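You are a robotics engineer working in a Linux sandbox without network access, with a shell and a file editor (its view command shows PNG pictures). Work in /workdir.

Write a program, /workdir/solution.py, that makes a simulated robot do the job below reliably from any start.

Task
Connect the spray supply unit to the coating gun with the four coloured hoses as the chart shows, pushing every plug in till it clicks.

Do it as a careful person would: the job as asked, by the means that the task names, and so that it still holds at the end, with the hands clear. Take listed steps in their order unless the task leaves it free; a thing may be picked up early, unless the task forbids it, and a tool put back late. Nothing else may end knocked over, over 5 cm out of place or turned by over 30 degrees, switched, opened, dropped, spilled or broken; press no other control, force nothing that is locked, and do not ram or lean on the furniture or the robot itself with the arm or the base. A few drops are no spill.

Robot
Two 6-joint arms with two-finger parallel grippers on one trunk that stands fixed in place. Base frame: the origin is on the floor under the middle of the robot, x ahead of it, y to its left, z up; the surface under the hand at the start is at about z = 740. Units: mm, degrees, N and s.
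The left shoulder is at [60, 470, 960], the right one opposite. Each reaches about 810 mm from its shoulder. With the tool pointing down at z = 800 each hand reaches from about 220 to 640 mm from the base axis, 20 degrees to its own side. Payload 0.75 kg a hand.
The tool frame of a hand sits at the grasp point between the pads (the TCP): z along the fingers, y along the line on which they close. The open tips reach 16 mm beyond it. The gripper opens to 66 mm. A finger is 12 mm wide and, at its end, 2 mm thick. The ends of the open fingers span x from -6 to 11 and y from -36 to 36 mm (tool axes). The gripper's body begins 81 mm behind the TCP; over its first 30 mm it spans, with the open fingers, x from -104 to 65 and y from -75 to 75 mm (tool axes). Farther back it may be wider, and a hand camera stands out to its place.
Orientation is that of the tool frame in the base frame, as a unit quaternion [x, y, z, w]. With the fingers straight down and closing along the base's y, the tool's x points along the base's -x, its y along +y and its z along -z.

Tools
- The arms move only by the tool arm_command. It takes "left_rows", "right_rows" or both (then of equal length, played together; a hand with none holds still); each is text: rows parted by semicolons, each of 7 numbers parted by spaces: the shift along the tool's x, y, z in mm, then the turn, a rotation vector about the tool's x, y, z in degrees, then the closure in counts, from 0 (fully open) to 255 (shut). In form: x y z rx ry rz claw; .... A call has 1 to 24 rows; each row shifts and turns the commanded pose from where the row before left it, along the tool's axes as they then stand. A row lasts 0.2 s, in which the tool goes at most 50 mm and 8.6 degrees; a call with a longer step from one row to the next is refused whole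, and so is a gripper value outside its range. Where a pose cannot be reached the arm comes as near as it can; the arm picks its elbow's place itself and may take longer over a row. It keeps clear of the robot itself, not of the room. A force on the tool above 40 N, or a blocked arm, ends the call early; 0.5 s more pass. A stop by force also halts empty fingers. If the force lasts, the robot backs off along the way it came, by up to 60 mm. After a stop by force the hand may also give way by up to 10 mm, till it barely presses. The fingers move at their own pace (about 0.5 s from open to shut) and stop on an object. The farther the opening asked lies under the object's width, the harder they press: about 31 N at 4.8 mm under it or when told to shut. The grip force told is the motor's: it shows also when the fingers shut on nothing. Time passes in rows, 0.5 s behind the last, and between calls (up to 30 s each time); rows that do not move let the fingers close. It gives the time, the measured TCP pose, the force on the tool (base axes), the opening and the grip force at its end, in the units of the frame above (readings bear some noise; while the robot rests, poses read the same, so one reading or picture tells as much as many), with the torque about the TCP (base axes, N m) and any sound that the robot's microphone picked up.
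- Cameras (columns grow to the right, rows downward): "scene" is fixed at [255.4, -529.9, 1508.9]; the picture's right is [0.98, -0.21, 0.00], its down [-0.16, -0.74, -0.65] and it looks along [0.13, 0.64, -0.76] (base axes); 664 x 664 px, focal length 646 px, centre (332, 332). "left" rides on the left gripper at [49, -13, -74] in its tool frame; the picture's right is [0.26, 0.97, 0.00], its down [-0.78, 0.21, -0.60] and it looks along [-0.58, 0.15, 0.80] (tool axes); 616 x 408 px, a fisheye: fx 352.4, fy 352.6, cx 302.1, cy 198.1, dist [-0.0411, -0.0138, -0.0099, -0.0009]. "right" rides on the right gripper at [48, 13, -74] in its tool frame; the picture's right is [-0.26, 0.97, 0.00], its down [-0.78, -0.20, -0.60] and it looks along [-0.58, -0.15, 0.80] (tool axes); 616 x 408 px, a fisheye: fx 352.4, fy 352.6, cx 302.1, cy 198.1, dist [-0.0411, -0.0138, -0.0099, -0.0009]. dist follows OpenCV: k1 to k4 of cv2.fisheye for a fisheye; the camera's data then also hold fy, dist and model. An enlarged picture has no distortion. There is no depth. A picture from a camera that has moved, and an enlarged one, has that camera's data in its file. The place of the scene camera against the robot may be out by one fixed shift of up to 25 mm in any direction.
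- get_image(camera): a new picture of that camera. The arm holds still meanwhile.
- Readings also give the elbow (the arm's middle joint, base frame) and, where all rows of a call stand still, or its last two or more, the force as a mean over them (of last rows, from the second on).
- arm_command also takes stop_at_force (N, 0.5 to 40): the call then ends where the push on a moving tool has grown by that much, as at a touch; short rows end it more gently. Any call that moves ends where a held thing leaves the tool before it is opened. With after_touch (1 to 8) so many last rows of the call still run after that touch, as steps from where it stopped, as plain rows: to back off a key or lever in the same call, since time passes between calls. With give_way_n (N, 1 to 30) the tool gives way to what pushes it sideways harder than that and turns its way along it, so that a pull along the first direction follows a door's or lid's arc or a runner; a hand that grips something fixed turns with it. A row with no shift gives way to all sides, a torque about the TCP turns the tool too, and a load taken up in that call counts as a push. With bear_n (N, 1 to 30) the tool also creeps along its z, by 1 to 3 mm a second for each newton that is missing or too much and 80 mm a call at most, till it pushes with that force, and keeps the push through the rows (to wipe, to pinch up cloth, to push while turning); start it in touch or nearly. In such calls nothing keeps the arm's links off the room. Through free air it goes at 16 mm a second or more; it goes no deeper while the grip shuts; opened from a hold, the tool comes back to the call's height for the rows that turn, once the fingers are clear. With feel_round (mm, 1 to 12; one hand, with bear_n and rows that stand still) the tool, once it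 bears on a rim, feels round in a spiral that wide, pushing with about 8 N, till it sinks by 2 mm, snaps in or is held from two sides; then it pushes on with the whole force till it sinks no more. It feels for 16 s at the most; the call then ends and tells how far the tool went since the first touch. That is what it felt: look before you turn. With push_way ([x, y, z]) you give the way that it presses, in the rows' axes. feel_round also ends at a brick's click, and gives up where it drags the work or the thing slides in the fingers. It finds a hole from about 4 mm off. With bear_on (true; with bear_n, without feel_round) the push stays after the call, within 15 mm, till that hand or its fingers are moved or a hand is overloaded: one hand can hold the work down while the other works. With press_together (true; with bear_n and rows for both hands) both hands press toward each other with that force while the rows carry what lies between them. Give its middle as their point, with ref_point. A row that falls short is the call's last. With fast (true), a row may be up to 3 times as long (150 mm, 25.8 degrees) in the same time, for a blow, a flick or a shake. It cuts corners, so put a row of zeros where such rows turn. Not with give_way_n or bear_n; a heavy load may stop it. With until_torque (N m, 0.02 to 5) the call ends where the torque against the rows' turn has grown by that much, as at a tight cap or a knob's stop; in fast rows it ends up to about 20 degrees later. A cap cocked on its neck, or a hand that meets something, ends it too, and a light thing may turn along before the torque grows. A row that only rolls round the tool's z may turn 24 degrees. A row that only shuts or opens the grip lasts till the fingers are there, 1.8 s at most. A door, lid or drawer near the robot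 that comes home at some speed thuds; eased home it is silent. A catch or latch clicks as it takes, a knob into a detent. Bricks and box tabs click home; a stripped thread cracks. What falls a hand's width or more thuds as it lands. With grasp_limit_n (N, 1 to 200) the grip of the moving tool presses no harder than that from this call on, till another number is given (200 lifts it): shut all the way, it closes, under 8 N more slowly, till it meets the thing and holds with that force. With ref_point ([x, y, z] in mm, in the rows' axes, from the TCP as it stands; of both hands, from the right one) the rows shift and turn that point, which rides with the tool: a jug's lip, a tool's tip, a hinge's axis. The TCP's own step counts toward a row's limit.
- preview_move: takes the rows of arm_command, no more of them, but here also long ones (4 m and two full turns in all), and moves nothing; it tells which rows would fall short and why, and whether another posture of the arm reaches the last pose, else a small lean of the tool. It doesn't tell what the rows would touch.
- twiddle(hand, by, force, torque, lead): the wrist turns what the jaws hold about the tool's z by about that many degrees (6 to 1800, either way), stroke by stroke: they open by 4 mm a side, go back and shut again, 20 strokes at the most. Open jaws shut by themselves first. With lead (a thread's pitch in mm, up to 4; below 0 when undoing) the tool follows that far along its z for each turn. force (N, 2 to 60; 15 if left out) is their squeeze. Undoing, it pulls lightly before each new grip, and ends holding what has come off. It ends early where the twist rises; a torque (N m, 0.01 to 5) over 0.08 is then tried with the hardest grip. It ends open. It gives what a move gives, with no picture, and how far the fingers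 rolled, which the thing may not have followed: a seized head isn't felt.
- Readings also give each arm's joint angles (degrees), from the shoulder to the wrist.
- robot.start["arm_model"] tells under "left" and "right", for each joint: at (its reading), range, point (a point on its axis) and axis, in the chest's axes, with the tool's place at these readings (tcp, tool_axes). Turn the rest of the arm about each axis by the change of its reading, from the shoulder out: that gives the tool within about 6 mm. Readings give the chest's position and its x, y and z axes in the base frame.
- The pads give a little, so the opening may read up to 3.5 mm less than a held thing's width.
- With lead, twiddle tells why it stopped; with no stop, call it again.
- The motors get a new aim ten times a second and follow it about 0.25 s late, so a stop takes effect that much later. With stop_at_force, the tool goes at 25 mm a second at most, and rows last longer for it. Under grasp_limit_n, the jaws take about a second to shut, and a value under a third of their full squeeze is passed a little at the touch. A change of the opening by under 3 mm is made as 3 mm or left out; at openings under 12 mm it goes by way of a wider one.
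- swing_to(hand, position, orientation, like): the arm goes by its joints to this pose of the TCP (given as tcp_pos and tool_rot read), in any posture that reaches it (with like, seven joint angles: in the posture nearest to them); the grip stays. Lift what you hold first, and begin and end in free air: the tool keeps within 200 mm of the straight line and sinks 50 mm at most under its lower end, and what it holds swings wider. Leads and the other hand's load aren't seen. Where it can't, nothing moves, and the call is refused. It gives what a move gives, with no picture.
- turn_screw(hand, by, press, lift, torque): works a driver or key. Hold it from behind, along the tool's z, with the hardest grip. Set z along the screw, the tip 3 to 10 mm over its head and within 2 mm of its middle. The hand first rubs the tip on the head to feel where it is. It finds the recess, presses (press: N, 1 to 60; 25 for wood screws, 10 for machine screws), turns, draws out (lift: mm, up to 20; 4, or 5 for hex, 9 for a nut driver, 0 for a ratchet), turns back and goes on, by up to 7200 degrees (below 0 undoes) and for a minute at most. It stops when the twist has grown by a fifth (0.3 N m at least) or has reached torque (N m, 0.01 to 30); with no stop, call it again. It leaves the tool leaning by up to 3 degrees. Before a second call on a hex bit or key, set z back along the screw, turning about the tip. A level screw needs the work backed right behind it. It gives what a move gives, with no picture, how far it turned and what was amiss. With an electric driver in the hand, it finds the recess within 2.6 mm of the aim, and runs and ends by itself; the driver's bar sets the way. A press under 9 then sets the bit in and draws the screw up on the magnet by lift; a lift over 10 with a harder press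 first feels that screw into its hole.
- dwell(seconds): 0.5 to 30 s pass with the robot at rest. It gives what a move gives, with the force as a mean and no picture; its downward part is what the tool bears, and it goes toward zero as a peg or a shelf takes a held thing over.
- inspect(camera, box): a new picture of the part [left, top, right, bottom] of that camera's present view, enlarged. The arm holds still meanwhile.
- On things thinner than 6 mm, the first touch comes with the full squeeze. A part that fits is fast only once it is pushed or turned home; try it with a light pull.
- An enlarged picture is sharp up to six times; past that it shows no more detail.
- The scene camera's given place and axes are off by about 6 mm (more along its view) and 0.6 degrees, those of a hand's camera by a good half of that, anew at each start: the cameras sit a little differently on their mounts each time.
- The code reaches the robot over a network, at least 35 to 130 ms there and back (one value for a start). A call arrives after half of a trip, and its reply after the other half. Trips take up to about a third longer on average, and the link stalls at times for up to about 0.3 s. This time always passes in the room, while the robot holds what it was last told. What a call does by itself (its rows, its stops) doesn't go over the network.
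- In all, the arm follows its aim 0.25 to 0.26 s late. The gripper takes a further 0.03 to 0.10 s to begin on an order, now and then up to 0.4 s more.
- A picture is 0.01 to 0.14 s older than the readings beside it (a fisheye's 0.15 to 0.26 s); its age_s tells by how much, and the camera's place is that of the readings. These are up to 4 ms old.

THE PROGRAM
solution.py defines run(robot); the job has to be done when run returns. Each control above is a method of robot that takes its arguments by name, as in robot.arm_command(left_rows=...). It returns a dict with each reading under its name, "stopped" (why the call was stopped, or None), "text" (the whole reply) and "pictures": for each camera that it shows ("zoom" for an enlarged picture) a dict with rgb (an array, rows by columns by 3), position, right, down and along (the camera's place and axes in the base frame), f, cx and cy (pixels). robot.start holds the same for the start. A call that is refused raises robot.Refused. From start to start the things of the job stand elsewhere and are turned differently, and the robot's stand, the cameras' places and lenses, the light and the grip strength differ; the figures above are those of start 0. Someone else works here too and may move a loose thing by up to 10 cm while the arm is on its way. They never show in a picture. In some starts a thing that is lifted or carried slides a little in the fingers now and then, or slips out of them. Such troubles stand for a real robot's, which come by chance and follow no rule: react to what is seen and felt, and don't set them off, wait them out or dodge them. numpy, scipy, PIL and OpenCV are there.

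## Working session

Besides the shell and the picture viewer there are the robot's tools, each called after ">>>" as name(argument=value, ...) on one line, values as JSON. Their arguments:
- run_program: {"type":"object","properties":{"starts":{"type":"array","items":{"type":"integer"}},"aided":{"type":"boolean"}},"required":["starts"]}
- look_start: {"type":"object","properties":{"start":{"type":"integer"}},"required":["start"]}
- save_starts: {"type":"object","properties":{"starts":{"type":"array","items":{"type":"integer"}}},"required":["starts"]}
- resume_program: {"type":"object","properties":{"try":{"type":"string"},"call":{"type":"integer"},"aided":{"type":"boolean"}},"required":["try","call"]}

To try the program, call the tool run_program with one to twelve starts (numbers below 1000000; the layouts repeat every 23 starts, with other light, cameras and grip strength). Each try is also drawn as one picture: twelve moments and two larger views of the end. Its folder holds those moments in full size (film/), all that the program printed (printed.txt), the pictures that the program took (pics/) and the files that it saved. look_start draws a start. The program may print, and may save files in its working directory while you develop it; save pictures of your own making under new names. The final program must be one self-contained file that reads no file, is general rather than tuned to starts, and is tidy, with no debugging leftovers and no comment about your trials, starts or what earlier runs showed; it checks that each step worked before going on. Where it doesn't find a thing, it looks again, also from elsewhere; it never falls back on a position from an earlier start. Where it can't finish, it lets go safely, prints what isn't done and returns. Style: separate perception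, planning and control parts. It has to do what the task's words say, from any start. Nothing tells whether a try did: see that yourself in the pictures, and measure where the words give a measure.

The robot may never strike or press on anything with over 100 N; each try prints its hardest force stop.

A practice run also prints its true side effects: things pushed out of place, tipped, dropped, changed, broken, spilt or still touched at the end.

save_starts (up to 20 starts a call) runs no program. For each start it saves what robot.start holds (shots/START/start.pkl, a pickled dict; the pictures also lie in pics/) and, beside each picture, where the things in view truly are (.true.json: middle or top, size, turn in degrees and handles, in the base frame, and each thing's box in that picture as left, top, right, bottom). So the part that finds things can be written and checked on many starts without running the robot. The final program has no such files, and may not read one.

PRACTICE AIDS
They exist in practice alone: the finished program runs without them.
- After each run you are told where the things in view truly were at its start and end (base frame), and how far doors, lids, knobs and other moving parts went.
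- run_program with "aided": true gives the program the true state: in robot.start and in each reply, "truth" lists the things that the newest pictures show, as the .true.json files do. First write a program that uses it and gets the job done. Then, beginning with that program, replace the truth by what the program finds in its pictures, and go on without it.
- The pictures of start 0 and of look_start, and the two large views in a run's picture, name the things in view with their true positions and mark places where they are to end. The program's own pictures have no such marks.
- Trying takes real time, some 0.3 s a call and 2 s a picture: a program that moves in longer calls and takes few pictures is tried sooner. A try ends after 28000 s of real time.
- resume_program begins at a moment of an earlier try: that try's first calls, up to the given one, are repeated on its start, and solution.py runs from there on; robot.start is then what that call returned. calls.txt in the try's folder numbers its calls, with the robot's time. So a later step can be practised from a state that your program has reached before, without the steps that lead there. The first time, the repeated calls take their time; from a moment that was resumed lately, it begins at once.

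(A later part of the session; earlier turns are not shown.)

```bash
cd /workdir; cut -c1-230 runs/015_start13/log.txt | head -150
```

```text
  0.0 #0   mount [ 47.5 -12.4 -75.5]
  0.0 #0   row supply [506.2 304.2 504.2 259.1 502.3 212.5]
  5.4 #1   r move [ 270. -500.  990.] [ 0. -0.  0.] err [-2.   1.4 -4. ] [ 1.4  0.2 -0.1] F [1.6 2.4 8.5] open 66.0
  7.6 #2   l move [355.9 219.3 988.1] [ 0. -0.  0.] err [-1.1  0.6 -2.8] [ 0.5  0.6 -0.1] F [ 2.3 -1.1  6.1] open 66.0
  7.6 #3   mount [ 47.5 -12.4 -75.7]
  7.6 #3   row supply [508.8 306.8 507.2 260.4 505.5 214.8 503.1 168.9]
  7.6 #3   bench {'supply': array([506.9, 240.2])} {'left': (array([-0. ,  0. ,  0.1]), array([-0.7, -0.3,  1.8])), 'right': (array([ 0.,  0., -0.]), array([-0.,  0., -0.]))}
 10.9 #4   l move [363.  214.7 855.7] [ 0. 28.  0.] err [-0.4 -1.5  1.1] [-0.4 -0.   0.1] F [ 2.  -1.7  7.1] open 66.0
 10.9 #5   bench {'supply': array([502.1, 250.3])} {'left': (array([-0., -0.,  2.]), array([0.6, 0.8, 3.8])), 'right': (array([ 0., -0., -0.]), array([0., 0., 0.]))}
 10.9 #5   mount [ 49.4  12.4 -68.4]
 10.9 #5   row gun [513.9  31.8 517.3 -14.  521.4 -61.1]
 15.4 #6   l move [270. 500. 990.] [ 0. -0.  0.] err [-1.6  0.9  2.7] [-0.2 -1.3  0.2] F [ 1.1 -1.2 -9.1] open 66.0
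 20.1 #7   r move [331.6  25.1 960.1] [ 0. 12.  0.] err [-5.9  3.6  1.8] [ 0.1 -0.2 -0.2] F [-12.4 -29.7  -8. ] open 66.0
 20.1 #8   mount [ 49.4  12.4 -68.3]
 20.1 #8   row gun [514.1  77.5 519.2  30.6 524.5 -17.1 528.6 -65.1]
 20.1 #8   bench {'supply': array([502.1, 250.3]), 'gun': array([507.7,   1.9])} {'left': (array([ 0., -0.,  2.]), array([0.6, 0.8, 3.8])), 'right': (array([ 0. ,  0. , -0.5]), array([ 1.9,  1.6, -3.6]))}
 23.4 #9   r move [361.9  27.7 862.9] [ 0. 28.  0.] err [-1.7  2.1  1.4] [0.4 0.1 0. ] F [2.7 6.7 5. ] open 66.0
 23.4 #10   bench {'supply': array([502.1, 250.3]), 'gun': array([506.3,   0.9])} {'left': (array([-0., -0.,  2.]), array([0.6, 0.8, 3.8])), 'right': (array([-0. , -0. , -4.6]), array([ 2.3,  1.2, -4.3]))}
 28.6 #11   r move [ 270. -500.  990.] [ 0. -0.  0.] err [-3.5  2.1  1.6] [ 1.2 -1.2  0. ] F [ 0.5  2.6 -9. ] open 66.0
 31.1 #12   l move [315.1 317.6 964.2] [  0. -18.   0.] err [ 0.4 -2.9  1.4] [-0.2 -0.1 -0.3] F [-9.9  6.9 -4.4] open 66.0
 31.1 #13   found v13 yellow [283.7 386.7 748.5] head 91 match 0.95 TRUE [289.0, 387.0, 747.0] yaw 89.0 tilt 90 ERR [-5.3 -0.3  1.5]
 31.1 #13   found v13 white [448.1 454.1 748.5] head 78 match 0.91 TRUE [455.0, 452.0, 747.0] yaw 76.0 tilt 90 ERR [-6.9  2.1  1.5]
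 31.1 #13   found v13 blue [456.4 298.6 748.6] head 84 match 0.89 TRUE [460.0, 296.0, 747.0] yaw 83.0 tilt 90 ERR [-3.6  2.6  1.6]
 31.1 #13   found v13 red [389.3 329.8 748.5] head 94 match 0.95 TRUE [393.0, 329.0, 748.0] yaw 96.0 tilt 91 ERR [-3.7  0.8  0.5]
 31.1 #13 CONNECT blue hose to socket 1 of the supply unit 1
 31.1 #13   plan left Grasp(skew=-20, pitch=15, roll=-18, along=-7, opening=28) cost 11.1 True 0
 37.0 #14   l move [399.9 251.6 848.6] [ 64.  15. -18.] err [ 1.2 -1.6  0.3] [-0.1 -0.4 -0.2] F [-9.3  8.1  0.7] open 66.0
 37.0 #15   found v15 blue [456.2 300.4 748.5] head 83 match 0.95 TRUE [460.0, 296.0, 747.0] yaw 83.0 tilt 90 ERR [-3.8  4.4  1.5]
 37.0 #15   fit_plug v15 blue [455.1 298.4 750.2] head 84.9 tilt 4.1 moved [-1.2 -2.   1.8] inhand [-38.5   4.7 116.4] pitch 4.1 sup 0.61 match 0.95 TRUE [460.0, 296.0, 747.0] yaw 83.0 tilt 90 ERR [-4.9  2.4  3.2]
 37.0 #15   plan left Grasp(skew=-10, pitch=22, roll=-18, along=-7, opening=28) cost 13.5 True 246
 39.9 #16   l grip 28 28.1
 41.8 #17   l move [436.7 281.  794.6] [ 74.9  22.  -18. ] err [-0.6 -1.8 -0.2] [-0.1  0.2  0. ] F [-9.5  6.4  6.3] open 28.1
 41.8 #18   fit_plug v18 blue [455.6 295.  750.7] head 83.8 tilt 0.6 moved [ 0.5 -3.4  0.5] inhand [-2.1 -1.4 50. ] pitch 18.6 sup 0.78 match 0.95 TRUE [460.0, 296.0, 747.0] yaw 83.0 tilt 90 ERR [-4.4 -1.   3.7]
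 43.7 #19   l move [443.7 283.  779.2] [ 73.8  22.  -18. ] err [ 0.3 -1.2  0.3] [-0.3  0.  -0.2] F [-8.9  5.5  5.5] open 28.1
 45.0 #20   l move [449.9 287.6 764.8] [ 73.8  22.  -18. ] err [-0.5 -0.8 -0.2] [-0.3  0.  -0.2] F [-11.    6.    7.9] open 28.1
 46.5 #21   l grip 19.0 19.1
 47.5 #22   l move [450.6 288.1 763.3] [ 73.8  22.  -18. ] err [-0.8  0.1 -0.4] [0.2 0.2 0.1] F [ 0.  -0.7  4.4] open 18.8
 48.9 #23   l grip 0 13.9
 50.2 #24   l move [428.9 273.1 811.6] [ 73.5  22.4 -17.5] err [-2.7  3.7 -6.2] [0.7 0.8 0.6] F [11.1 -6.4 -9.3] open 13.9
 50.2 #25   fit_plug v25 blue [430.8 283.5 793.4] head 74.5 tilt 0.5 moved [ 0.8  1.  -2.2] inhand [-2.8  0.2 14.7] pitch 22.3 sup 0.76 match 0.88 TRUE [433.0, 285.0, 790.0] yaw 73.0 tilt 90 ERR [-2.2 -1.5  3.4]
 55.2 #26   l move [436.1 314.2 803. ] [-0.3 22.3  0. ] err [-0.4 -0.3 -0.5] [-0.1 -0.2 -0.2] F [-9.4  3.1  6.1] open 13.9
 55.2 #27   fit_plug v27 blue [444.2 314.  789.9] head 0.2 tilt 0.2 moved [-0.1  0.   0. ] inhand [-2.8  0.2 14.7] pitch 22.3 sup 0.76 match 0.84 TRUE [446.0, 314.0, 787.0] yaw -1.0 tilt 91 ERR [-1.8 -0.   2.9]
 55.2 #27   fit_ring v27 [502.2 315.7 793. ] guess [502.1 315.3 792.5] sup 0.73
 57.1 #28   l move [456.2 315.5 805.5] [-0.6 22.3  0.1] err [-0.7 -0.2 -0.2] [-0.2  0.4  0.1] F [-10.7   4.    1.6] open 13.9
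 57.1 #29   fit_plug v29 blue [464.2 315.7 792.5] head 0.2 tilt -0.3 moved [0.1 0.  0. ] inhand [-2.8  0.2 14.7] pitch 22.2 sup 0.74 match 0.84 TRUE [466.0, 315.0, 789.0] yaw -1.0 tilt 91 ERR [-1.8  0.7  3.5]
 57.1 #29   fit_ring v29 [502.2 315.4 794.1] guess [502.2 314.7 795. ] sup 0.75
 57.1 #29   PUSH socket [502.2 315.4 794.1] vs bench [ 0.1 -3.9  3.6] roll -0 grip [-8.2 -0.2 12.5] [-0.6 22.2  0.2]
 59.0 #30   l move [467.2 315.2 806.7] [-0.6 22.2  0.1] err [-0.5 -0.8 -1.2] [-0.2  0.3  0.2] F [-12.4   3.8   2. ] open 13.9
 60.0 #31   l move [467.2 315.2 806.7] [-0.6 22.2  0.1] err [-3.5  1.5 -1.6] [0.1 0.4 0.1] F [11.6 -6.1 -6.6] open 13.9
 61.1 #32   l move [467.2 315.2 806.7] [-0.6 22.2  0.1] err [-0.3 -0.4  0.3] [-0.  -0.  -0.2] F [-10.1   3.8   3. ] open 13.9
 62.3 #33   l move [474.7 315.2 806.7] [-0.6 22.2  0.1] err [-1.2 -0.9  0.1] [-0.2 -0.  -0.2] F [-12.7   3.6   2.7] open 13.9
 63.4 #34   l push 11 [474.7 315.2 806.7] err [ 0.4 -0.1 -0.3] [ 0.1 -0.  -0.3] dq [-0.  1. -1. -0. -1. -2.] F [-16.    2.9   1.1] [] 
 64.4 #35   l push 17 [476.3 315.2 806.7] err [ 1.3 -0.1 -0.4] [ 0.2 -0.  -0. ] dq [ 0.  2. -3. -3.  1.  2.] F [-14.1   3.6   4.1] [] 
 65.6 #36   l push 22 [478.8 315.2 806.7] err [ 0.1 -0.2 -0.5] [ 0.   0.1 -0. ] dq [ 0.  1. -1.  0.  1. -1.] F [-25.3   6.5   3.9] [] 
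 66.6 #37   l push 26 [480.1 315.2 806.7] err [-0.8 -0.4 -0.4] [-0.2  0.1  0.3] dq [ 0. -0.  1.  3. -1.  1.] F [-31.5   7.4   5.1] [] 
 67.7 #38     ['heard: snap'] None
 67.7 #38   l push 30 [480.5 315.2 806.7] err [ 2.8 -0.4 -0.2] [-0.1 -0.1  0.4] dq [-1.  4. -5. -0.  1.  4.] F [-23.5   5.6   2. ] ['snap'] 
 68.7 #39   l relax [483.5 314.8 806.4] [ 1.8 -0.1 -2.6]
 70.2 #40   l grip 26 25.9
 71.6 #41   l move [456.8 314.9 871.1] [-0.2 22.4 -0. ] err [0.3 0.  1.7] [ 0.3 -0.2  0.3] F [11.7 -5.6 -6.1] open 25.9
 71.6 #41 CONNECT red hose to socket 3 of the supply unit 1
 71.6 #41   plan left Grasp(skew=0, pitch=22, roll=0, along=-3, opening=28) cost 0.0 True 0
 75.8 #42   l move [394.8 255.2 843.1] [94.2 22.   0. ] err [2.8 0.8 0. ] [ 0.1 -0.7 -0. ] F [-10.2  10.8   0.9] open 65.9
 75.8 #43 PRINT red hose to socket 3 of the supply unit: the plug is no longer where it was seen
 75.8 #43 CONNECT red hose to socket 3 of the supply unit 2
 81.1 #44   l move [315.1 317.6 964.2] [  0. -18.   0.] err [-0.8  2.  -0.6] [0.1 0.1 0.2] F [-10.9   4.9  -4.3] open 65.9
 81.1 #45   found v45 red [379.5 325.9 748.5] head 86 match 0.95 TRUE [382.0, 325.0, 749.0] yaw 85.0 tilt 90 ERR [-2.5  0.9 -0.5]
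 81.1 #45   plan left Grasp(skew=0, pitch=22, roll=0, along=-3, opening=28) cost 0.0 True 0
 86.5 #46   l move [374.8 251.2 843.1] [86.4 22.   0. ] err [ 1.6 -0.3  1.4] [ 0.1 -0.1  0. ] F [-9.9 10.7  1.2] open 65.9
 86.5 #47 PRINT red hose to socket 3 of the supply unit: the plug is no longer where it was seen
 86.5 #47 CONNECT white hose to socket 4 of the supply unit 1
 86.5 #47   plan left Grasp(skew=0, pitch=22, roll=0, along=-3, opening=28) cost 0.0 True 0
 89.1 #48   l move [432.7 380.8 843.1] [78.2 22.   0. ] err [-1.1 -0.9 -1.3] [-0.2  0.2  0.4] F [12.8 -7.3 -5.1] open 65.9
 89.1 #49   found v49 white [449.3 452.8 748.4] head 78 match 0.94 TRUE [455.0, 452.0, 747.0] yaw 76.0 tilt 90 ERR [-5.7  0.8  1.4]
 89.1 #49   fit_plug v49 white [449.  449.9 751.5] head 77.6 tilt 2.7 moved [-0.3 -2.9  3.1] inhand [-33.7  -4.4 110.7] pitch 19.2 sup 0.73 match 0.94 TRUE [455.0, 452.0, 747.0] yaw 76.0 tilt 90 ERR [-6.  -2.1  4.5]
 89.1 #49   plan left Grasp(skew=0, pitch=22, roll=0, along=-3, opening=28) cost 0.2 True 5
 91.8 #50   l grip 28 27.9
 93.4 #51   l move [445.5 433.8 795.3] [77.6 22.   0. ] err [-2.1 -1.2 -1. ] [-0.2  0.4 -0.4] F [ 3.7 -3.1  6.1] open 27.9
 93.4 #52   fit_plug v52 white [451.6 448.6 752. ] head 77.8 tilt 2.9 moved [ 2.6 -1.3  0.5] inhand [-1.1 -5.2 45.6] pitch 18.8 sup 0.68 match 0.94 TRUE [455.0, 452.0, 747.0] yaw 76.0 tilt 90 ERR [-3.4 -3.4  5. ]
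 95.3 #53   l move [449.5 439.  779.1] [77.8 22.   0. ] err [ 0.2 -0.4 -0.8] [-0.3  0.2  0.2] F [-10.2   2.2   6.1] open 27.9
 96.5 #54   l move [451.  445.6 762.4] [77.8 22.   0. ] err [-0.6  0.1  0.4] [ 0.2  0.  -0.1] F [ 2.  -2.9  5.6] open 27.9
 98.0 #55   l grip 0 15.8
 99.2 #56   l move [445.9 425.3 813.2] [77.6 22.1 -0.2] err [-0.5  0.5 -0.1] [-0.2  0.1 -0.1] F [-1.7  1.8 -9.3] open 15.8
 99.2 #57   fit_plug v57 white [445.6 429.5 802.2] head 77.7 tilt 3.6 moved [ 0.2  1.2 -0.9] inhand [ 0.3  0.  11.8] pitch 18.3 sup 0.63 match 0.86 TRUE [448.0, 433.0, 799.0] yaw 77.0 tilt 91 ERR [-2.4 -3.5  3.2]
103.7 #58   l move [440.8 176.2 801.8] [-0.1 18.3  0. ] err [ 1.1  3.  -0.1] [ 0.4 -0.   0.2] F [-9.7  8.   4.7] open 15.8
103.7 #59   fit_plug v59 white [445.4 179.2 790.2] head 0.6 tilt -0.0 moved [-0.2 -0.   0.1] inhand [ 0.4  0.  11.7] pitch 18.4 sup 0.58 match 0.35 TRUE [449.0, 179.0, 786.0] yaw -1.0 tilt 88 ERR [-3.6  0.2  4.2]
103.7 #59   fit_ring v59 [502.4 177.5 792.9] guess [502.1 177.3 792.5] sup 0.72
105.5 #60   l move [461.3 177.4 804.1] [-0.4 18.4  0.1] err [ 0.   0.7 -1.6] [0.4 0.1 0.2] F [-11.4  10.9   2. ] open 15.8
105.5 #61   fit_plug v61 white [466.4 178.4 791.1] head 0.3 tilt -3.1 moved [ 1.4  0.1 -0.6] inhand [-0.8  0.2 12.7] pitch 21.5 sup 0.66 match 0.35 TRUE [468.0, 178.0, 787.0] yaw -1.0 tilt 88 ERR [-1.6  0.4  4.1]
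105.5 #61   fit_ring v61 [503.  177.1 793.8] guess [502.4 177.5 792.9] sup 0.72
105.5 #61   PUSH socket [503.  177.1 793.8] vs bench [ 1.  -4.2  3.3] roll -0 grip [-5.3 -0.1 11.5] [-0.6 21.5  0.3]
107.3 #62   l move [470.9 177.  805.3] [-0.6 21.5  0.2] err [-0.7  0.5 -1.5] [-0.   0.2 -0.2] F [ 7.1 -6.2 -0.7] open 15.8
108.4 #63   l move [470.9 177.  805.3] [-0.6 21.5  0.2] err [ 0.4  0.3 -0.1] [ 0.  -0.   0.1] F [-1.9  3.1 -7.5] open 15.8
109.6 #64   l move [478.4 177.  805.3] [-0.6 21.5  0.2] err [-1.2 -0.2 -0.2] [-0.1 -0.   0. ] F [-13.7  10.6   2.7] open 15.8
110.7 #65   l push 11 [478.4 177.  805.3] err [ 0.5  0.  -0.2] [ 0.1  0.2 -0.4] dq [-1.  1. -2.  5.  2. -9.] F [-10.7   3.2   3.6] [] 
111.8 #66   l push 17 [480.1 177.  805.3] err [-0.4  0.  -0.3] [-0.   0.2 -0.3] dq [-1. -0.  0.  5.  0. -7.] F [-17.6   8.    4.1] [] 
112.8 #67   l push 22 [480.9 177.  805.3] err [ 0.2 -0.1 -0.4] [-0.   0.1 -0.2] dq [-1.  1. -0.  2. -1. -4.] F [-24.9  12.1   3.1] [] 
113.8 #68   l push 26 [482.3 177.  805.3] err [-0.1 -0.2 -0.3] [ 0.2  0.3 -0.1] dq [-0.  1. -3.  4.  5. -6.] F [-30.6  14.8   3.5] [] 
114.9 #69   l push 30 [483.4 177.  805.3] err [-0.8 -0.1 -0.3] [ 0.2  0.3 -0.4] dq [ 0.  0. -1.  4.  3. -8.] F [-31.6  11.3   6.2] [] 
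116.0 #70     ['heard: snap'] None
116.0 #70   l push 34 [483.8 177.  805.3] err [ 2.5  0.1 -0.3] [-0.1 -0.  -0.4] dq [ -3.   2.  -3.   4.  -2. -10.] F [-24.8   8.    1.9] ['snap'] 
117.1 #71   l relax [486.3 177.  805. ] [ 3.9 -2.8 -1.2]
118.5 #72   l grip 26 25.9
120.0 #73   l move [460.6 177.4 870.2] [-1.1 21.5  0.1] err [ 0.8 -0.7  0.7] [-0.2 -0.2 -0.2] F [12.  -9.3 -6.2] open 25.9
120.0 #73 CONNECT yellow hose to socket 2 of the supply unit 1
120.0 #73   plan left Grasp(skew=0, pitch=22, roll=0, along=-3, opening=28) cost 0.0 True 0
124.2 #74   l move [285.1 311.8 843.1] [91. 22.  0.] err [ 1.9 -1.1  2.8] [-0.5 -1.   0.5] F [ 6.5 -7.2 -7.3] open 65.8
124.2 #75   found v75 yellow [282.8 386.9 748.5] head 92 match 0.94 TRUE [289.0, 387.0, 747.0] yaw 89.0 tilt 90 ERR [-6.2 -0.1  1.5]
124.2 #75   fit_plug v75 yellow [283.2 385.  750.9] head 90.5 tilt 5.6 moved [ 0.4 -1.8  2.4] inhand [-34.7   2.1 115.9] pitch 16.0 sup 0.73 match 0.95 TRUE [289.0, 387.0, 747.0] yaw 89.0 tilt 90 ERR [-5.8 -2.   3.9]
124.2 #75   plan left Grasp(skew=0, pitch=30, roll=0, along=-3, opening=28) cost 0.1 True 0
126.9 #76   l grip 28 27.8
128.6 #77   l move [283.4 362.4 792.7] [90.5 30.   0. ] err [ 1.2 -0.3  0.5] [ 0.   0.2 -0.5] F [ 1.5 -3.2  6.6] open 27.8
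128.6 #78   fit_plug v78 yellow [285.2 382.5 751.8] head 90.5 tilt 3.5 moved [ 2.  -2.6  0.9] inhand [ 2.7 -1.8 46.7] pitch 26.7 sup 0.78 match 0.93 TRUE [289.0, 387.0, 747.0] yaw 89.0 tilt 90 ERR [-3.8 -4.5  4.8]
130.4 #79   l move [285.3 368.8 778. ] [90.5 30.   0. ] err [0.3 0.9 0.8] [ 0.   0.2 -0.4] F [ 2.3 -3.6  5.8] open 27.8
131.7 #80   l move [285.3 377.8 762.4] [90.5 30.   0. ] err [ 0.5 -0.9  0.2] [ 0.1  0.2 -0. ] F [ 2.2 -4.3  5.8] open 27.8
133.2 #81   l grip 0 15.9
134.4 #82   l move [286.  350.  809.8] [90.6 30.2 -0.1] err [-0.9 -0.   0.9] [-0.2 -0.  -0.2] F [-0.7  4.1 -9.2] open 15.9
134.4 #83   fit_plug v83 yellow [284.  355.4 799.3] head 91.0 tilt 3.8 moved [-0.2  1.6 -1.3] inhand [ 0.4  0.2 13.1] pitch 26.3 sup 0.65 match 0.88 TRUE [286.0, 359.0, 796.0] yaw 90.0 tilt 90 ERR [-2.  -3.6  3.3]
139.5 #84   l move [438.8 268.2 802.5] [-0.5 26.3  0. ] err [-2.3  0.6 -3. ] [-0.   0.4  0.4] F [-9.   5.6  6.3] open 15.9
139.5 #85   fit_plug v85 yellow [441.8 268.8 787.8] head 0.3 tilt -0.5 moved [-0.4 -0.   0.1] inhand [ 0.7  0.1 12.9] pitch 26.4 sup 0.65 match 0.82 TRUE [446.0, 269.0, 784.0] yaw -1.0 tilt 87 ERR [-4.2 -0.2  3.8]
139.5 #85   fit_ring v85 [502.  269.4 792.7] guess [502.1 269.3 791.5] sup 0.69
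141.4 #86   l move [459.1 269.3 804.5] [-0.4 26.4 -0. ] err [-0.8 -0.  -1.3] [-0.   0.5  0.1] F [-11.2   7.1   2.6] open 15.9
141.4 #87   fit_plug v87 yellow [464.4 269.2 790.8] head 0.2 tilt -0.5 moved [ 0.7  0.1 -0.4] inhand [ 0.2  0.2 13.5] pitch 26.5 sup 0.60 match 0.74 TRUE [467.0, 269.0, 788.0] yaw -1.0 tilt 87 ERR [-2.6  0.2  2.8]
141.4 #87   fit_ring v87 [502.1 268.8 793.4] guess [502.  268.4 793.7] sup 0.73
141.4 #87   PUSH socket [502.1 268.8 793.4] vs bench [-0.  -4.5  2.9] roll -0 grip [-5.8 -0.2 12.2] [-0.6 26.5  0.3]
143.2 #88   l move [469.5 268.6 805.6] [-0.6 26.5  0. ] err [-0.9 -0.8 -0.2] [-0.1  0.2  0.1] F [-10.3   6.4   2.5] open 15.3
144.3 #89   l move [469.5 268.6 805.6] [-0.6 26.5  0. ] err [0.  0.1 0.3] [ 0.  -0.1  0.1] F [ 2.2 -1.8  1.4] open 15.3
145.5 #90   l move [477.  268.6 805.6] [-0.6 26.5  0. ] err [-1.2  0.6 -0.3] [-0.   0.2  0.4] F [-13.7   7.7   4.8] open 15.1
146.7 #91   l push 11 [477.  268.6 805.6] err [ 0.7  1.  -0.7] [-0.   0.1 -0.1] dq [-3.  1. -1.  6. -1. -9.] F [-14.6   4.1   5.5] [] 
147.7 #92   l push 17 [478.9 268.6 805.6] err [ 0.4  0.9 -0.8] [-0.   0.1 -0.1] dq [-2.  1. -0.  5. -1. -8.] F [-24.3   9.5   3.4] [] 
148.7 #93   l push 22 [480.5 268.6 805.6] err [-0.6  0.7 -0.7] [ 0.1  0.1 -0.1] dq [-1.  0.  1.  2. -0. -3.] F [-27.8   9.4   5.6] [] 
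149.8 #94   l push 26 [481.1 268.6 805.6] err [-0.2  0.5 -1. ] [0.  0.3 0. ] dq [-1.  1. -1.  6.  1. -6.] F [-30.3   8.5   7.6] [] 
150.9 #95   l push 30 [482.1 268.6 805.6] err [-0.9  0.5 -1.1] [-0.1  0.3  0.2] dq [-1.  1.  1.  5.  0. -2.] F [-33.7  10.4   9.5] [] 
151.9 #96     [] stopped in row 2 (left hand): the force on the tool passed its limit at 40 N (the readings are from after the stop); the commanded pose is now the measured one
151.9 #96   l push 34 [482.4 268.6 805.6] err [-1.   0.2 -1.3] [0.1 0.4 0.5] dq [ 1.  2. -1.  4.  4.  2.] F [-0.1 -1.9  4.2] [] stopped in row 2 (left hand): the force on the tool passed its limit at 40 N (the readings are from af
153.3 #97   l move [458.5 268.6 805.6] [-0.6 26.5  0. ] err [-0.5  1.  -2. ] [ 0.2 -0.1 -0.7] F [12.1 -7.4 -7.5] open 13.9
153.3 #98   fit_plug v98 yellow [465.  269.5 790.9] head -1.2 tilt 3.9 moved [ 0.8 -0.1 -0.7] inhand [-0.1  0.1 14.5] pitch 22.6 sup 0.78 match 0.57 TRUE [467.0, 269.0, 788.0] yaw 0.0 tilt 95 ERR [-2.   0.5  2.9]
153.3 #98   fit_ring v98 [501.7 269.  793.5] guess [502.1 268.8 793.4] sup 0.74
153.3 #98   PUSH socket [501.7 269.  793.5] vs bench [-0.4 -4.3  3. ] roll -0 grip [-5.7 -0.1 13.4] [-0.1 22.6  0. ]
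155.2 #99   l move [469.2 268.9 806.9] [-0.1 22.6 -0.2] err [ 0.9 -0.   1.5] [-0.1 -0.5 -0.3] F [-11.3   5.9   3.1] open 13.9
156.2 #100   l move [469.2 268.9 806.9] [-0.1 22.6 -0.2] err [ 0.3 -1.2  1.7] [-0.3 -0.1 -0.2] F [-11.7   6.6   2.4] open 13.9
157.3 #101   l move [469.2 268.9 806.9] [-0.1 22.6 -0.2] err [ 0.3 -0.3  0.3] [ 0.   0.  -0.4] F [-6.7  2.3  4.3] open 13.9
158.5 #102   l move [476.7 268.9 806.9] [-0.1 22.6 -0.2] err [-0.2  1.7 -0.9] [0.3 0.3 0. ] F [-11.9   6.4   2.8] open 13.9
159.6 #103   l push 11 [477.7 268.9 806.9] err [-0.1  0.2 -0.6] [ 0.2  0.  -0. ] dq [ 1.  1. -0. -3.  1.  3.] F [-14.8   4.5   3.1] [] 
160.6 #104   l push 17 [478.8 268.9 806.9] err [ 0.1  0.3 -0.6] [ 0.1  0.  -0.1] dq [-0.  1. -0. -0. -0. -2.] F [-17.5   4.1   2.2] [] 
161.7 #105   l push 22 [480.1 268.9 806.9] err [ 0.6  0.3 -0.8] [-0.   0.2 -0.2] dq [-1.  2. -2.  5.  0. -7.] F [-24.3   7.6   2.4] [] 
162.7 #106   l push 26 [481.9 268.9 806.9] err [ 0.1  0.1 -1. ] [ 0.  -0.1  0.2] dq [ 1.  1.  0. -5. -1.  7.] F [-30.4  10.5   5.9] [] 
163.8 #107     ['heard: snap'] None
163.8 #107   l push 30 [483.2 268.9 806.9] err [ 2.5 -0.  -1. ] [ 0.1 -0.2  0.1] dq [-1.  4. -4. -4. -1.  4.] F [-26.3   6.7   1.3] ['snap'] 
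164.8 #108   l relax [485.7 268.8 805.9] [-2.3  1.9 -0.5]
```

```bash
cd /workdir; for s in 1 2 5 6 7 10 13 14 16 18 20 21; do echo == $s; grep -E "PRINT" runs/015_start$s/log.txt | cut -c1-200; done; grep -n "push\|PUSH" runs/015_start2/log.txt | cut -c1-170 | head -60
```

```text
== 1
 67.3 #39 PRINT blue hose to socket 1 of the supply unit: the socket was not seen
209.5 #140 PRINT white hose to socket 4 of the supply unit: the socket was not seen
246.8 #161 PRINT white hose to socket 4 of the supply unit: the socket was not seen
274.7 #180 PRINT yellow hose to socket 2 of the supply unit: the socket was not seen
== 2
104.1 #69 PRINT red hose to socket 3 of the supply unit: the plug did not click in
179.0 #124 PRINT red hose to socket 3 of the supply unit: the plug did not click in
253.3 #185 PRINT blue hose to socket 1 of the supply unit: the plug did not click in
305.6 #222 PRINT blue hose to socket 1 of the supply unit: the socket was not seen
== 5
196.8 #129 PRINT red hose to socket 3 of the supply unit: the left arm was stopped: stopped in row 3 (left hand): the force on the tool passed its limit at 40 N (the readings are from after the stop);
218.0 #145 PRINT yellow hose to socket 2 of the supply unit: the fingers are 0 mm apart, so they do not hold the plug
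244.3 #161 PRINT yellow hose to socket 2 of the supply unit: the fingers are 0 mm apart, so they do not hold the plug
269.9 #176 PRINT yellow hose to socket 2 of the supply unit: the fingers are 9 mm apart, so they do not hold the plug
== 6
 53.2 #26 PRINT blue hose to socket 1 of the supply unit: the fingers are 0 mm apart, so they do not hold the plug
 81.0 #42 PRINT blue hose to socket 1 of the supply unit: the fingers are 0 mm apart, so they do not hold the plug
125.2 #73 PRINT red hose to socket 3 of the supply unit: the socket was not seen
192.0 #118 PRINT red hose to socket 3 of the supply unit: the plug did not click in
== 7
102.9 #71 PRINT blue hose to socket 1 of the supply unit: the plug did not click in
174.5 #127 PRINT blue hose to socket 1 of the supply unit: the plug did not click in
270.4 #199 PRINT white hose to socket 4 of the supply unit: the plug did not click in
340.9 #252 PRINT white hose to socket 4 of the supply unit: the plug did not click in
== 10
 88.9 #53 PRINT red hose to socket 3 of the supply unit: the left arm was stopped: stopped in row 3 (left hand): the held thing left the tool; the commanded pose is now the measured one
124.9 #76 PRINT yellow hose to socket 2 of the supply unit: the socket was not seen
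191.0 #111 PRINT yellow hose to socket 2 of the supply unit: the plug was not found
231.3 #137 PRINT red hose to socket 3 of the supply unit: the socket was not seen
== 13
 75.8 #43 PRINT red hose to socket 3 of the supply unit: the plug is no longer where it was seen
 86.5 #47 PRINT red hose to socket 3 of the supply unit: the plug is no longer where it was seen
260.2 #171 PRINT blue hose to socket 3 of the gun unit: the socket was not seen
330.7 #222 PRINT blue hose to socket 3 of the gun unit: the plug did not click in
== 14
 70.2 #35 PRINT blue hose to socket 1 of the supply unit: the left arm was stopped: stopped in row 2 (left hand): the force on the tool passed its limit at 42 N (the readings are from after the stop);
143.6 #88 PRINT blue hose to socket 1 of the supply unit: the plug did not click in
163.2 #104 PRINT yellow hose to socket 2 of the supply unit: the fingers are 0 mm apart, so they do not hold the plug
191.6 #122 PRINT yellow hose to socket 2 of the supply unit: the fingers are 0 mm apart, so they do not hold the plug
== 16
193.2 #134 PRINT yellow hose to socket 2 of the supply unit: the fingers are 0 mm apart, so they do not hold the plug
219.7 #152 PRINT yellow hose to socket 2 of the supply unit: the fingers are 0 mm apart, so they do not hold the plug
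244.8 #167 PRINT yellow hose to socket 2 of the supply unit: the fingers are 0 mm apart, so they do not hold the plug
271.8 #185 PRINT yellow hose to socket 2 of the supply unit: the fingers are 0 mm apart, so they do not hold the plug
== 18
 67.1 #34 PRINT blue hose to socket 1 of the supply unit: the socket was not seen
 77.5 #38 PRINT blue hose to socket 1 of the supply unit: the plug is no longer where it was seen
128.6 #67 PRINT red hose to socket 3 of the supply unit: the fingers are 8 mm apart, so they do not hold the plug
162.5 #89 PRINT yellow hose to socket 2 of the supply unit: the socket was not seen
== 20
 99.0 #67 PRINT red hose to socket 3 of the supply unit: the plug did not click in
162.3 #116 PRINT red hose to socket 3 of the supply unit: the plug did not click in
229.1 #169 PRINT blue hose to socket 1 of the supply unit: the plug did not click in
255.7 #185 PRINT blue hose to socket 1 of the supply unit: the left arm was stopped: stopped in row 2 (left hand): the force on the tool passed its limit at 46 N (the readings are from after the stop)
== 21
231.1 #163 PRINT white hose to socket 4 of the supply unit: the plug did not click in
363.0 #255 PRINT blue hose to socket 3 of the gun unit: the socket was not seen
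49: 59.6 #32   PUSH socket [449.1 165.6 799. ] vs bench [-4.3  7.   8.5] roll 0 grip [-12.    0.1  15.7] [-0.1 22.3  0. ]
53: 64.5 #36   l push 11 [418.5 165.7 814.7] err [1.  0.  0.3] [ 0.1 -0.  -0.1] dq [-1.  0. -2.  0.  1. -3.] F [-11.1   6.8   4.8] [] 
54: 65.6 #37   l push 17 [420.7 165.7 814.7] err [ 0.5  0.  -0. ] [ 0.  -0.   0.1] dq [-0.  1. -1. -0.  1.  1.] F [-19.5  13.4   5.3] [] 
55: 66.6 #38   l push 22 [422.4 165.7 814.7] err [-0.2 -0.2  0.1] [0.2 0.1 0.2] dq [ 1.  1. -3.  1.  5.  1.] F [-26.7  16.6   5.2] [] 
56: 67.6 #39   l push 26 [423.4 165.7 814.7] err [-0.9 -0.2  0.1] [0.1 0.1 0.2] dq [ 1.  0. -1.  1.  3.  2.] F [-24.7  10.    7.7] [] 
57: 68.6 #40   l push 30 [423.7 165.7 814.7] err [-0.7 -0.5 -0.1] [-0.   0.1  0.4] dq [ 1.  1. -1.  1.  2.  4.] F [-24.8   9.1   7.6] [] 
58: 69.7 #41   l push 34 [424.2 165.7 814.7] err [-0.9 -0.7 -0.2] [-0.   0.1  0.3] dq [ 1.  1. -1.  1.  2.  3.] F [-34.8  16.3   6.2] [] 
62: 71.1 #43   PUSH socket [451.  165.7 798.1] vs bench [-2.4  7.1  7.6] roll 0 grip [-11.8  -0.   15.6] [-1.7 22.9  0.7]
65: 75.0 #46   l push 11 [419.3 165.6 813.6] err [1.  0.2 0.3] [-0.1  0.1  0.3] dq [-1.  1. -2.  3.  2. -1.] F [-13.9   8.1   6. ] [] 
66: 76.0 #47   l push 17 [421.5 165.6 813.6] err [0.3 0.5 0.5] [-0.1  0.1  0.3] dq [-1. -1. -1.  2.  1. -0.] F [-22.1  13.6   6.4] [] 
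67: 77.0 #48   l push 22 [423.  165.6 813.6] err [-0.5  0.1  0.1] [-0.1  0.2  0.4] dq [-0. -0. -1.  4.  2.  1.] F [-24.1  10.2   8.7] [] 
68: 78.1 #49   l push 26 [423.7 165.6 813.6] err [-0.9  0.  -0.1] [-0.   0.2  0.3] dq [ 0. -0.  0.  3.  1.  1.] F [-30.5  18.3   8.3] [] 
69: 79.1 #50   l push 30 [424.  165.6 813.6] err [-0.8  0.3 -0.3] [0.  0.2 0.4] dq [ 0.  0. -0.  3.  3.  2.] F [-30.   15.    6.8] [] 
70: 80.1 #51   l push 34 [424.4 165.6 813.6] err [-1.1  0.3 -0.3] [0.2 0.2 0.3] dq [ 1.  0. -1.  2.  4.  2.] F [-33.7  15.6   6.6] [] 
74: 81.5 #53   PUSH socket [451.3 165.9 797.8] vs bench [-2.1  7.3  7.3] roll 0 grip [-11.1  -0.1  15.6] [-1.6 21.3  0.6]
77: 85.5 #56   l push 11 [420.1 165.7 813.4] err [-1.1 -1.  -0.9] [0.  0.4 0. ] dq [ 1.  2. -2.  7.  2. -5.] F [-19.5  13.3   5.7] [] 
78: 86.5 #57   l push 17 [420.2 165.7 813.4] err [-1.1 -1.  -0.8] [0.1 0.5 0. ] dq [ 1.  2. -4.  9.  4. -7.] F [-25.   14.4   3.2] [] 
79: 87.5 #58   l push 22 [420.3 165.7 813.4] err [-1.1 -1.  -0.8] [0.1 0.5 0. ] dq [ 1.  2. -4.  9.  4. -7.] F [-26.   11.8   4.8] [] 
80: 88.5 #59   l push 26 [420.4 165.7 813.4] err [-1.1 -1.  -0.8] [0.1 0.5 0.3] dq [ 1.  2. -4.  8.  5. -4.] F [-26.3  10.6   7. ] [] 
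81: 89.7 #60   l push 30 [420.5 165.7 813.4] err [-0.9 -1.7 -0.6] [0.  0.3 0.6] dq [ 2.  3. -5.  5.  6.  3.] F [-24.6   7.9   6.9] [] 
82: 90.7 #61   l push 34 [420.8 165.7 813.4] err [-1.1 -1.5 -0.4] [ 0.4  0.4 -0.1] dq [ 2.  3. -5.  6.  7. -7.] F [-27.4   4.1   7.1] [] 
114:133.2 #86   PUSH socket [450.2 166.6 799.7] vs bench [-3.2  8.   9.2] roll -0 grip [-8.9 -0.1 12.7] [-1.  17.7  0.3]
117:137.2 #89   l push 11 [422.6 166.6 812.4] err [ 0.7  0.3 -0.3] [-0.1  0.2  0. ] dq [-2.  1. -1.  4.  0. -4.] F [-10.4   5.3   3.2] [] 
118:138.2 #90   l push 17 [424.5 166.6 812.4] err [ 0.9  0.6 -0.5] [-0.1  0.1  0. ] dq [-2.  1. -0.  1. -1. -2.] F [-22.4  13.5   3.4] [] 
119:139.2 #91   l push 22 [426.6 166.6 812.4] err [-0.2  0.4 -0.7] [-0.1 -0.1  0.1] dq [-0. -0.  2. -1. -2.  3.] F [-27.1  14.9   5.1] [] 
120:140.2 #92   l push 26 [427.6 166.6 812.4] err [-0.7  0.2 -0.7] [0.  0.3 0.3] dq [-0.  1. -1.  4.  2. -1.] F [-26.3  11.4   6.2] [] 
121:141.3 #93   l push 30 [428.1 166.6 812.4] err [-0.9  0.  -0.5] [0.  0.4 0.3] dq [-0.  1. -1.  6.  3. -2.] F [-32.4  17.    3.9] [] 
122:142.3 #94   l push 34 [428.4 166.6 812.4] err [-0.8 -0.2 -0.6] [0.  0.4 0.3] dq [-0.  1. -2.  6.  3. -2.] F [-34.6  16.3   4.5] [] 
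126:143.8 #96   PUSH socket [452.1 166.7 798.5] vs bench [-1.3  8.1  8. ] roll -0 grip [-8.4 -0.1 12.7] [-1.4 17.4  0.4]
130:148.9 #100   l push 11 [423.4 166.6 811.2] err [ 0.7  0.5 -0.9] [0.1 0.1 0. ] dq [-1.  2. -2.  2.  1. -2.] F [-16.3  10.2   3.5] [] 
131:149.9 #101   l push 17 [425.3 166.6 811.2] err [ 1.   0.9 -1. ] [0.2 0.  0.3] dq [-1.  2. -2. -1.  2.  2.] F [-19.2  11.8   4.8] [] 
132:150.9 #102   l push 22 [427.5 166.6 811.2] err [-0.9  0.6 -1. ] [0.6 0.5 0.3] dq [ 1.  3. -4.  4.  9. -1.] F [-30.6  18.4   5.6] [] 
133:151.9 #103   l push 26 [427.8 166.6 811.2] err [-0.8  0.3 -1. ] [0.3 0.6 0.2] dq [-0.  3. -4.  7.  7. -5.] F [-24.8   9.3   8.6] [] 
134:152.9 #104   l push 30 [428.2 166.6 811.2] err [-1.   0.2 -1.2] [0.3 0.4 0.4] dq [ 1.  3. -3.  3.  6.  1.] F [-27.5  10.4   8.4] [] 
135:153.9 #105   l push 34 [428.4 166.6 811.2] err [-1.   0.2 -1.2] [0.3 0.4 0.4] dq [ 1.  3. -3.  3.  6.  1.] F [-32.3  12.7   6.1] [] 
139:155.4 #107   PUSH socket [452.5 166.6 798.3] vs bench [-0.9  8.   7.8] roll -0 grip [-5.7  0.  14. ] [-1.  11.   0.2]
144:161.3 #112   l push 11 [427.1 166.6 812.3] err [0.8 0.4 0.7] [0.3 0.1 0.2] dq [-0.  1. -4. -1.  6.  2.] F [-17.6  11.4   5.8] [] 
145:162.3 #113   l push 17 [429.1 166.6 812.3] err [0.2 0.5 0.6] [ 0.3 -0.1  0.4] dq [ 1.  0. -2. -3.  5.  6.] F [-23.9  14.5   6.3] [] 
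146:163.3 #114   l push 22 [430.5 166.6 812.3] err [-0.5  0.6  0.4] [ 0.3 -0.1  0.3] dq [ 1. -0. -0. -4.  4.  6.] F [-31.1  17.6   7.6] [] 
147:164.3 #115   l push 26 [431.2 166.6 812.3] err [-0.9  0.6  0.2] [0.3 0.1 0.4] dq [ 1. -0. -0. -2.  4.  6.] F [-30.4  15.2   8.3] [] 
149:165.4 #116   l push 30 [431.5 166.6 812.3] err [-1.   0.3 -0.6] [0.3 0.1 0.8] dq [ 2.  1. -1. -3.  4. 11.] F [ 4.9 -6.6  3.4] [] stopped in row 2 (left hand): the for
181:200.1 #140   PUSH socket [451.9 257.8 797.5] vs bench [-1.6  7.2  7. ] roll 0 grip [-11.1   0.1  13.9] [ 0.1 24.2 -0. ]
187:207.4 #146   l push 11 [420.  257.9 811.4] err [-0.1  0.1 -1.2] [ 0.4 -0.1  0.3] dq [ 2.  3. -2. -5.  5.  8.] F [-12.6   5.2   3.4] [] 
188:208.4 #147   l push 17 [421.1 257.9 811.4] err [-0.3  0.5 -0.9] [ 0.3 -0.1  0.1] dq [ 1.  2. -0. -5.  2.  5.] F [-15.2   3.8   5.2] [] 
189:209.4 #148   l push 22 [422.  257.9 811.4] err [ 0.2  0.3 -0.9] [ 0.3  0.1 -0. ] dq [ 0.  2. -2. -1.  3. -0.] F [-23.4   8.9   5.7] [] 
190:210.4 #149   l push 26 [423.4 257.9 811.4] err [-0.7  0.  -1.3] [0.2 0.1 0.1] dq [ 1.  2. -0. -2.  1.  4.] F [-30.   11.3   7.5] [] 
191:211.4 #150   l push 30 [423.9 257.9 811.4] err [-0.8 -0.3 -1.2] [0.3 0.2 0.3] dq [ 2.  3. -2.  1.  4.  3.] F [-25.8   5.1   9.4] [] 
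192:212.4 #151   l push 34 [424.3 257.9 811.4] err [-1.1 -0.3 -1.2] [0.3 0.3 0.3] dq [ 2.  2. -2.  5.  5. -1.] F [-33.7  10.5   5.4] [] 
196:213.9 #153   PUSH socket [452.5 258.2 797.1] vs bench [-1.   7.6  6.6] roll 0 grip [-9.7 -0.  13.7] [-0.8 20.5  0.3]
202:220.9 #159   l push 11 [422.1 258.1 810.8] err [-1.1  1.5 -1.3] [0.4 0.6 0.3] dq [-1.  2. -1.  8.  6. -7.] F [-23.2   9.3   8.7] [] 
203:221.9 #160   l push 17 [422.2 258.1 810.8] err [-1.1  1.2 -1.5] [0.2 0.5 0.6] dq [-0.  2. -1.  6.  4. -1.] F [-23.5   7.7   9.1] [] 
204:222.9 #161   l push 22 [422.3 258.1 810.8] err [ 1.7  0.5 -0.7] [0.  0.1 0.2] dq [-2.  3. -4.  3.  1. -3.] F [-19.2   5.1   5.8] [] 
205:223.9 #162   l push 26 [425.2 258.1 810.8] err [-0.6  0.3 -1.1] [0.1 0.3 0.4] dq [ 0.  2. -2.  5.  3. -0.] F [-29.6  12.2   8.5] [] 
206:224.9 #163   l push 30 [425.8 258.1 810.8] err [-0.9  0.1 -1.5] [0.2 0.5 0.5] dq [ 1.  3. -3.  6.  5. -1.] F [-37.3  14.2   6.9] [] 
207:225.9 #164   l push 34 [426.1 258.1 810.8] err [-1.   0.1 -1.6] [0.2 0.6 0.4] dq [ 0.  3. -3.  9.  6. -5.] F [-35.8  12.    7.7] [] 
211:227.3 #166   PUSH socket [452.4 258.7 798.5] vs bench [-1.   8.1  8. ] roll 0 grip [-7.5 -0.  13.4] [-1.2 14.4  0.3]
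217:234.2 #172   l push 11 [424.6 258.6 811.9] err [-0.9 -0.3 -1.2] [0.2 0.2 0.1] dq [ 2.  2. -1. -1.  2.  3.] F [-20.4   9.3   4.9] [] 
218:235.3 #173   l push 17 [424.9 258.6 811.9] err [-1.1 -0.2 -1.2] [ 0.3  0.2 -0. ] dq [ 2.  2. -0. -1.  2.  2.] F [-25.3   9.6   6.7] [] 
219:236.3 #174   l push 22 [425.  258.6 811.9] err [-0.8 -0.3 -1.2] [ 0.3  0.3 -0. ] dq [ 1.  2. -2.  1.  3. -1.] F [-29.8  12.    6.7] [] 
220:237.3 #175   l push 26 [425.4 258.6 811.9] err [ 0.4  0.3 -0.7] [0.1 0.2 0.2] dq [-1.  2. -2.  1.  2. -0.] F [-21.3   7.4   2.4] [] 
```

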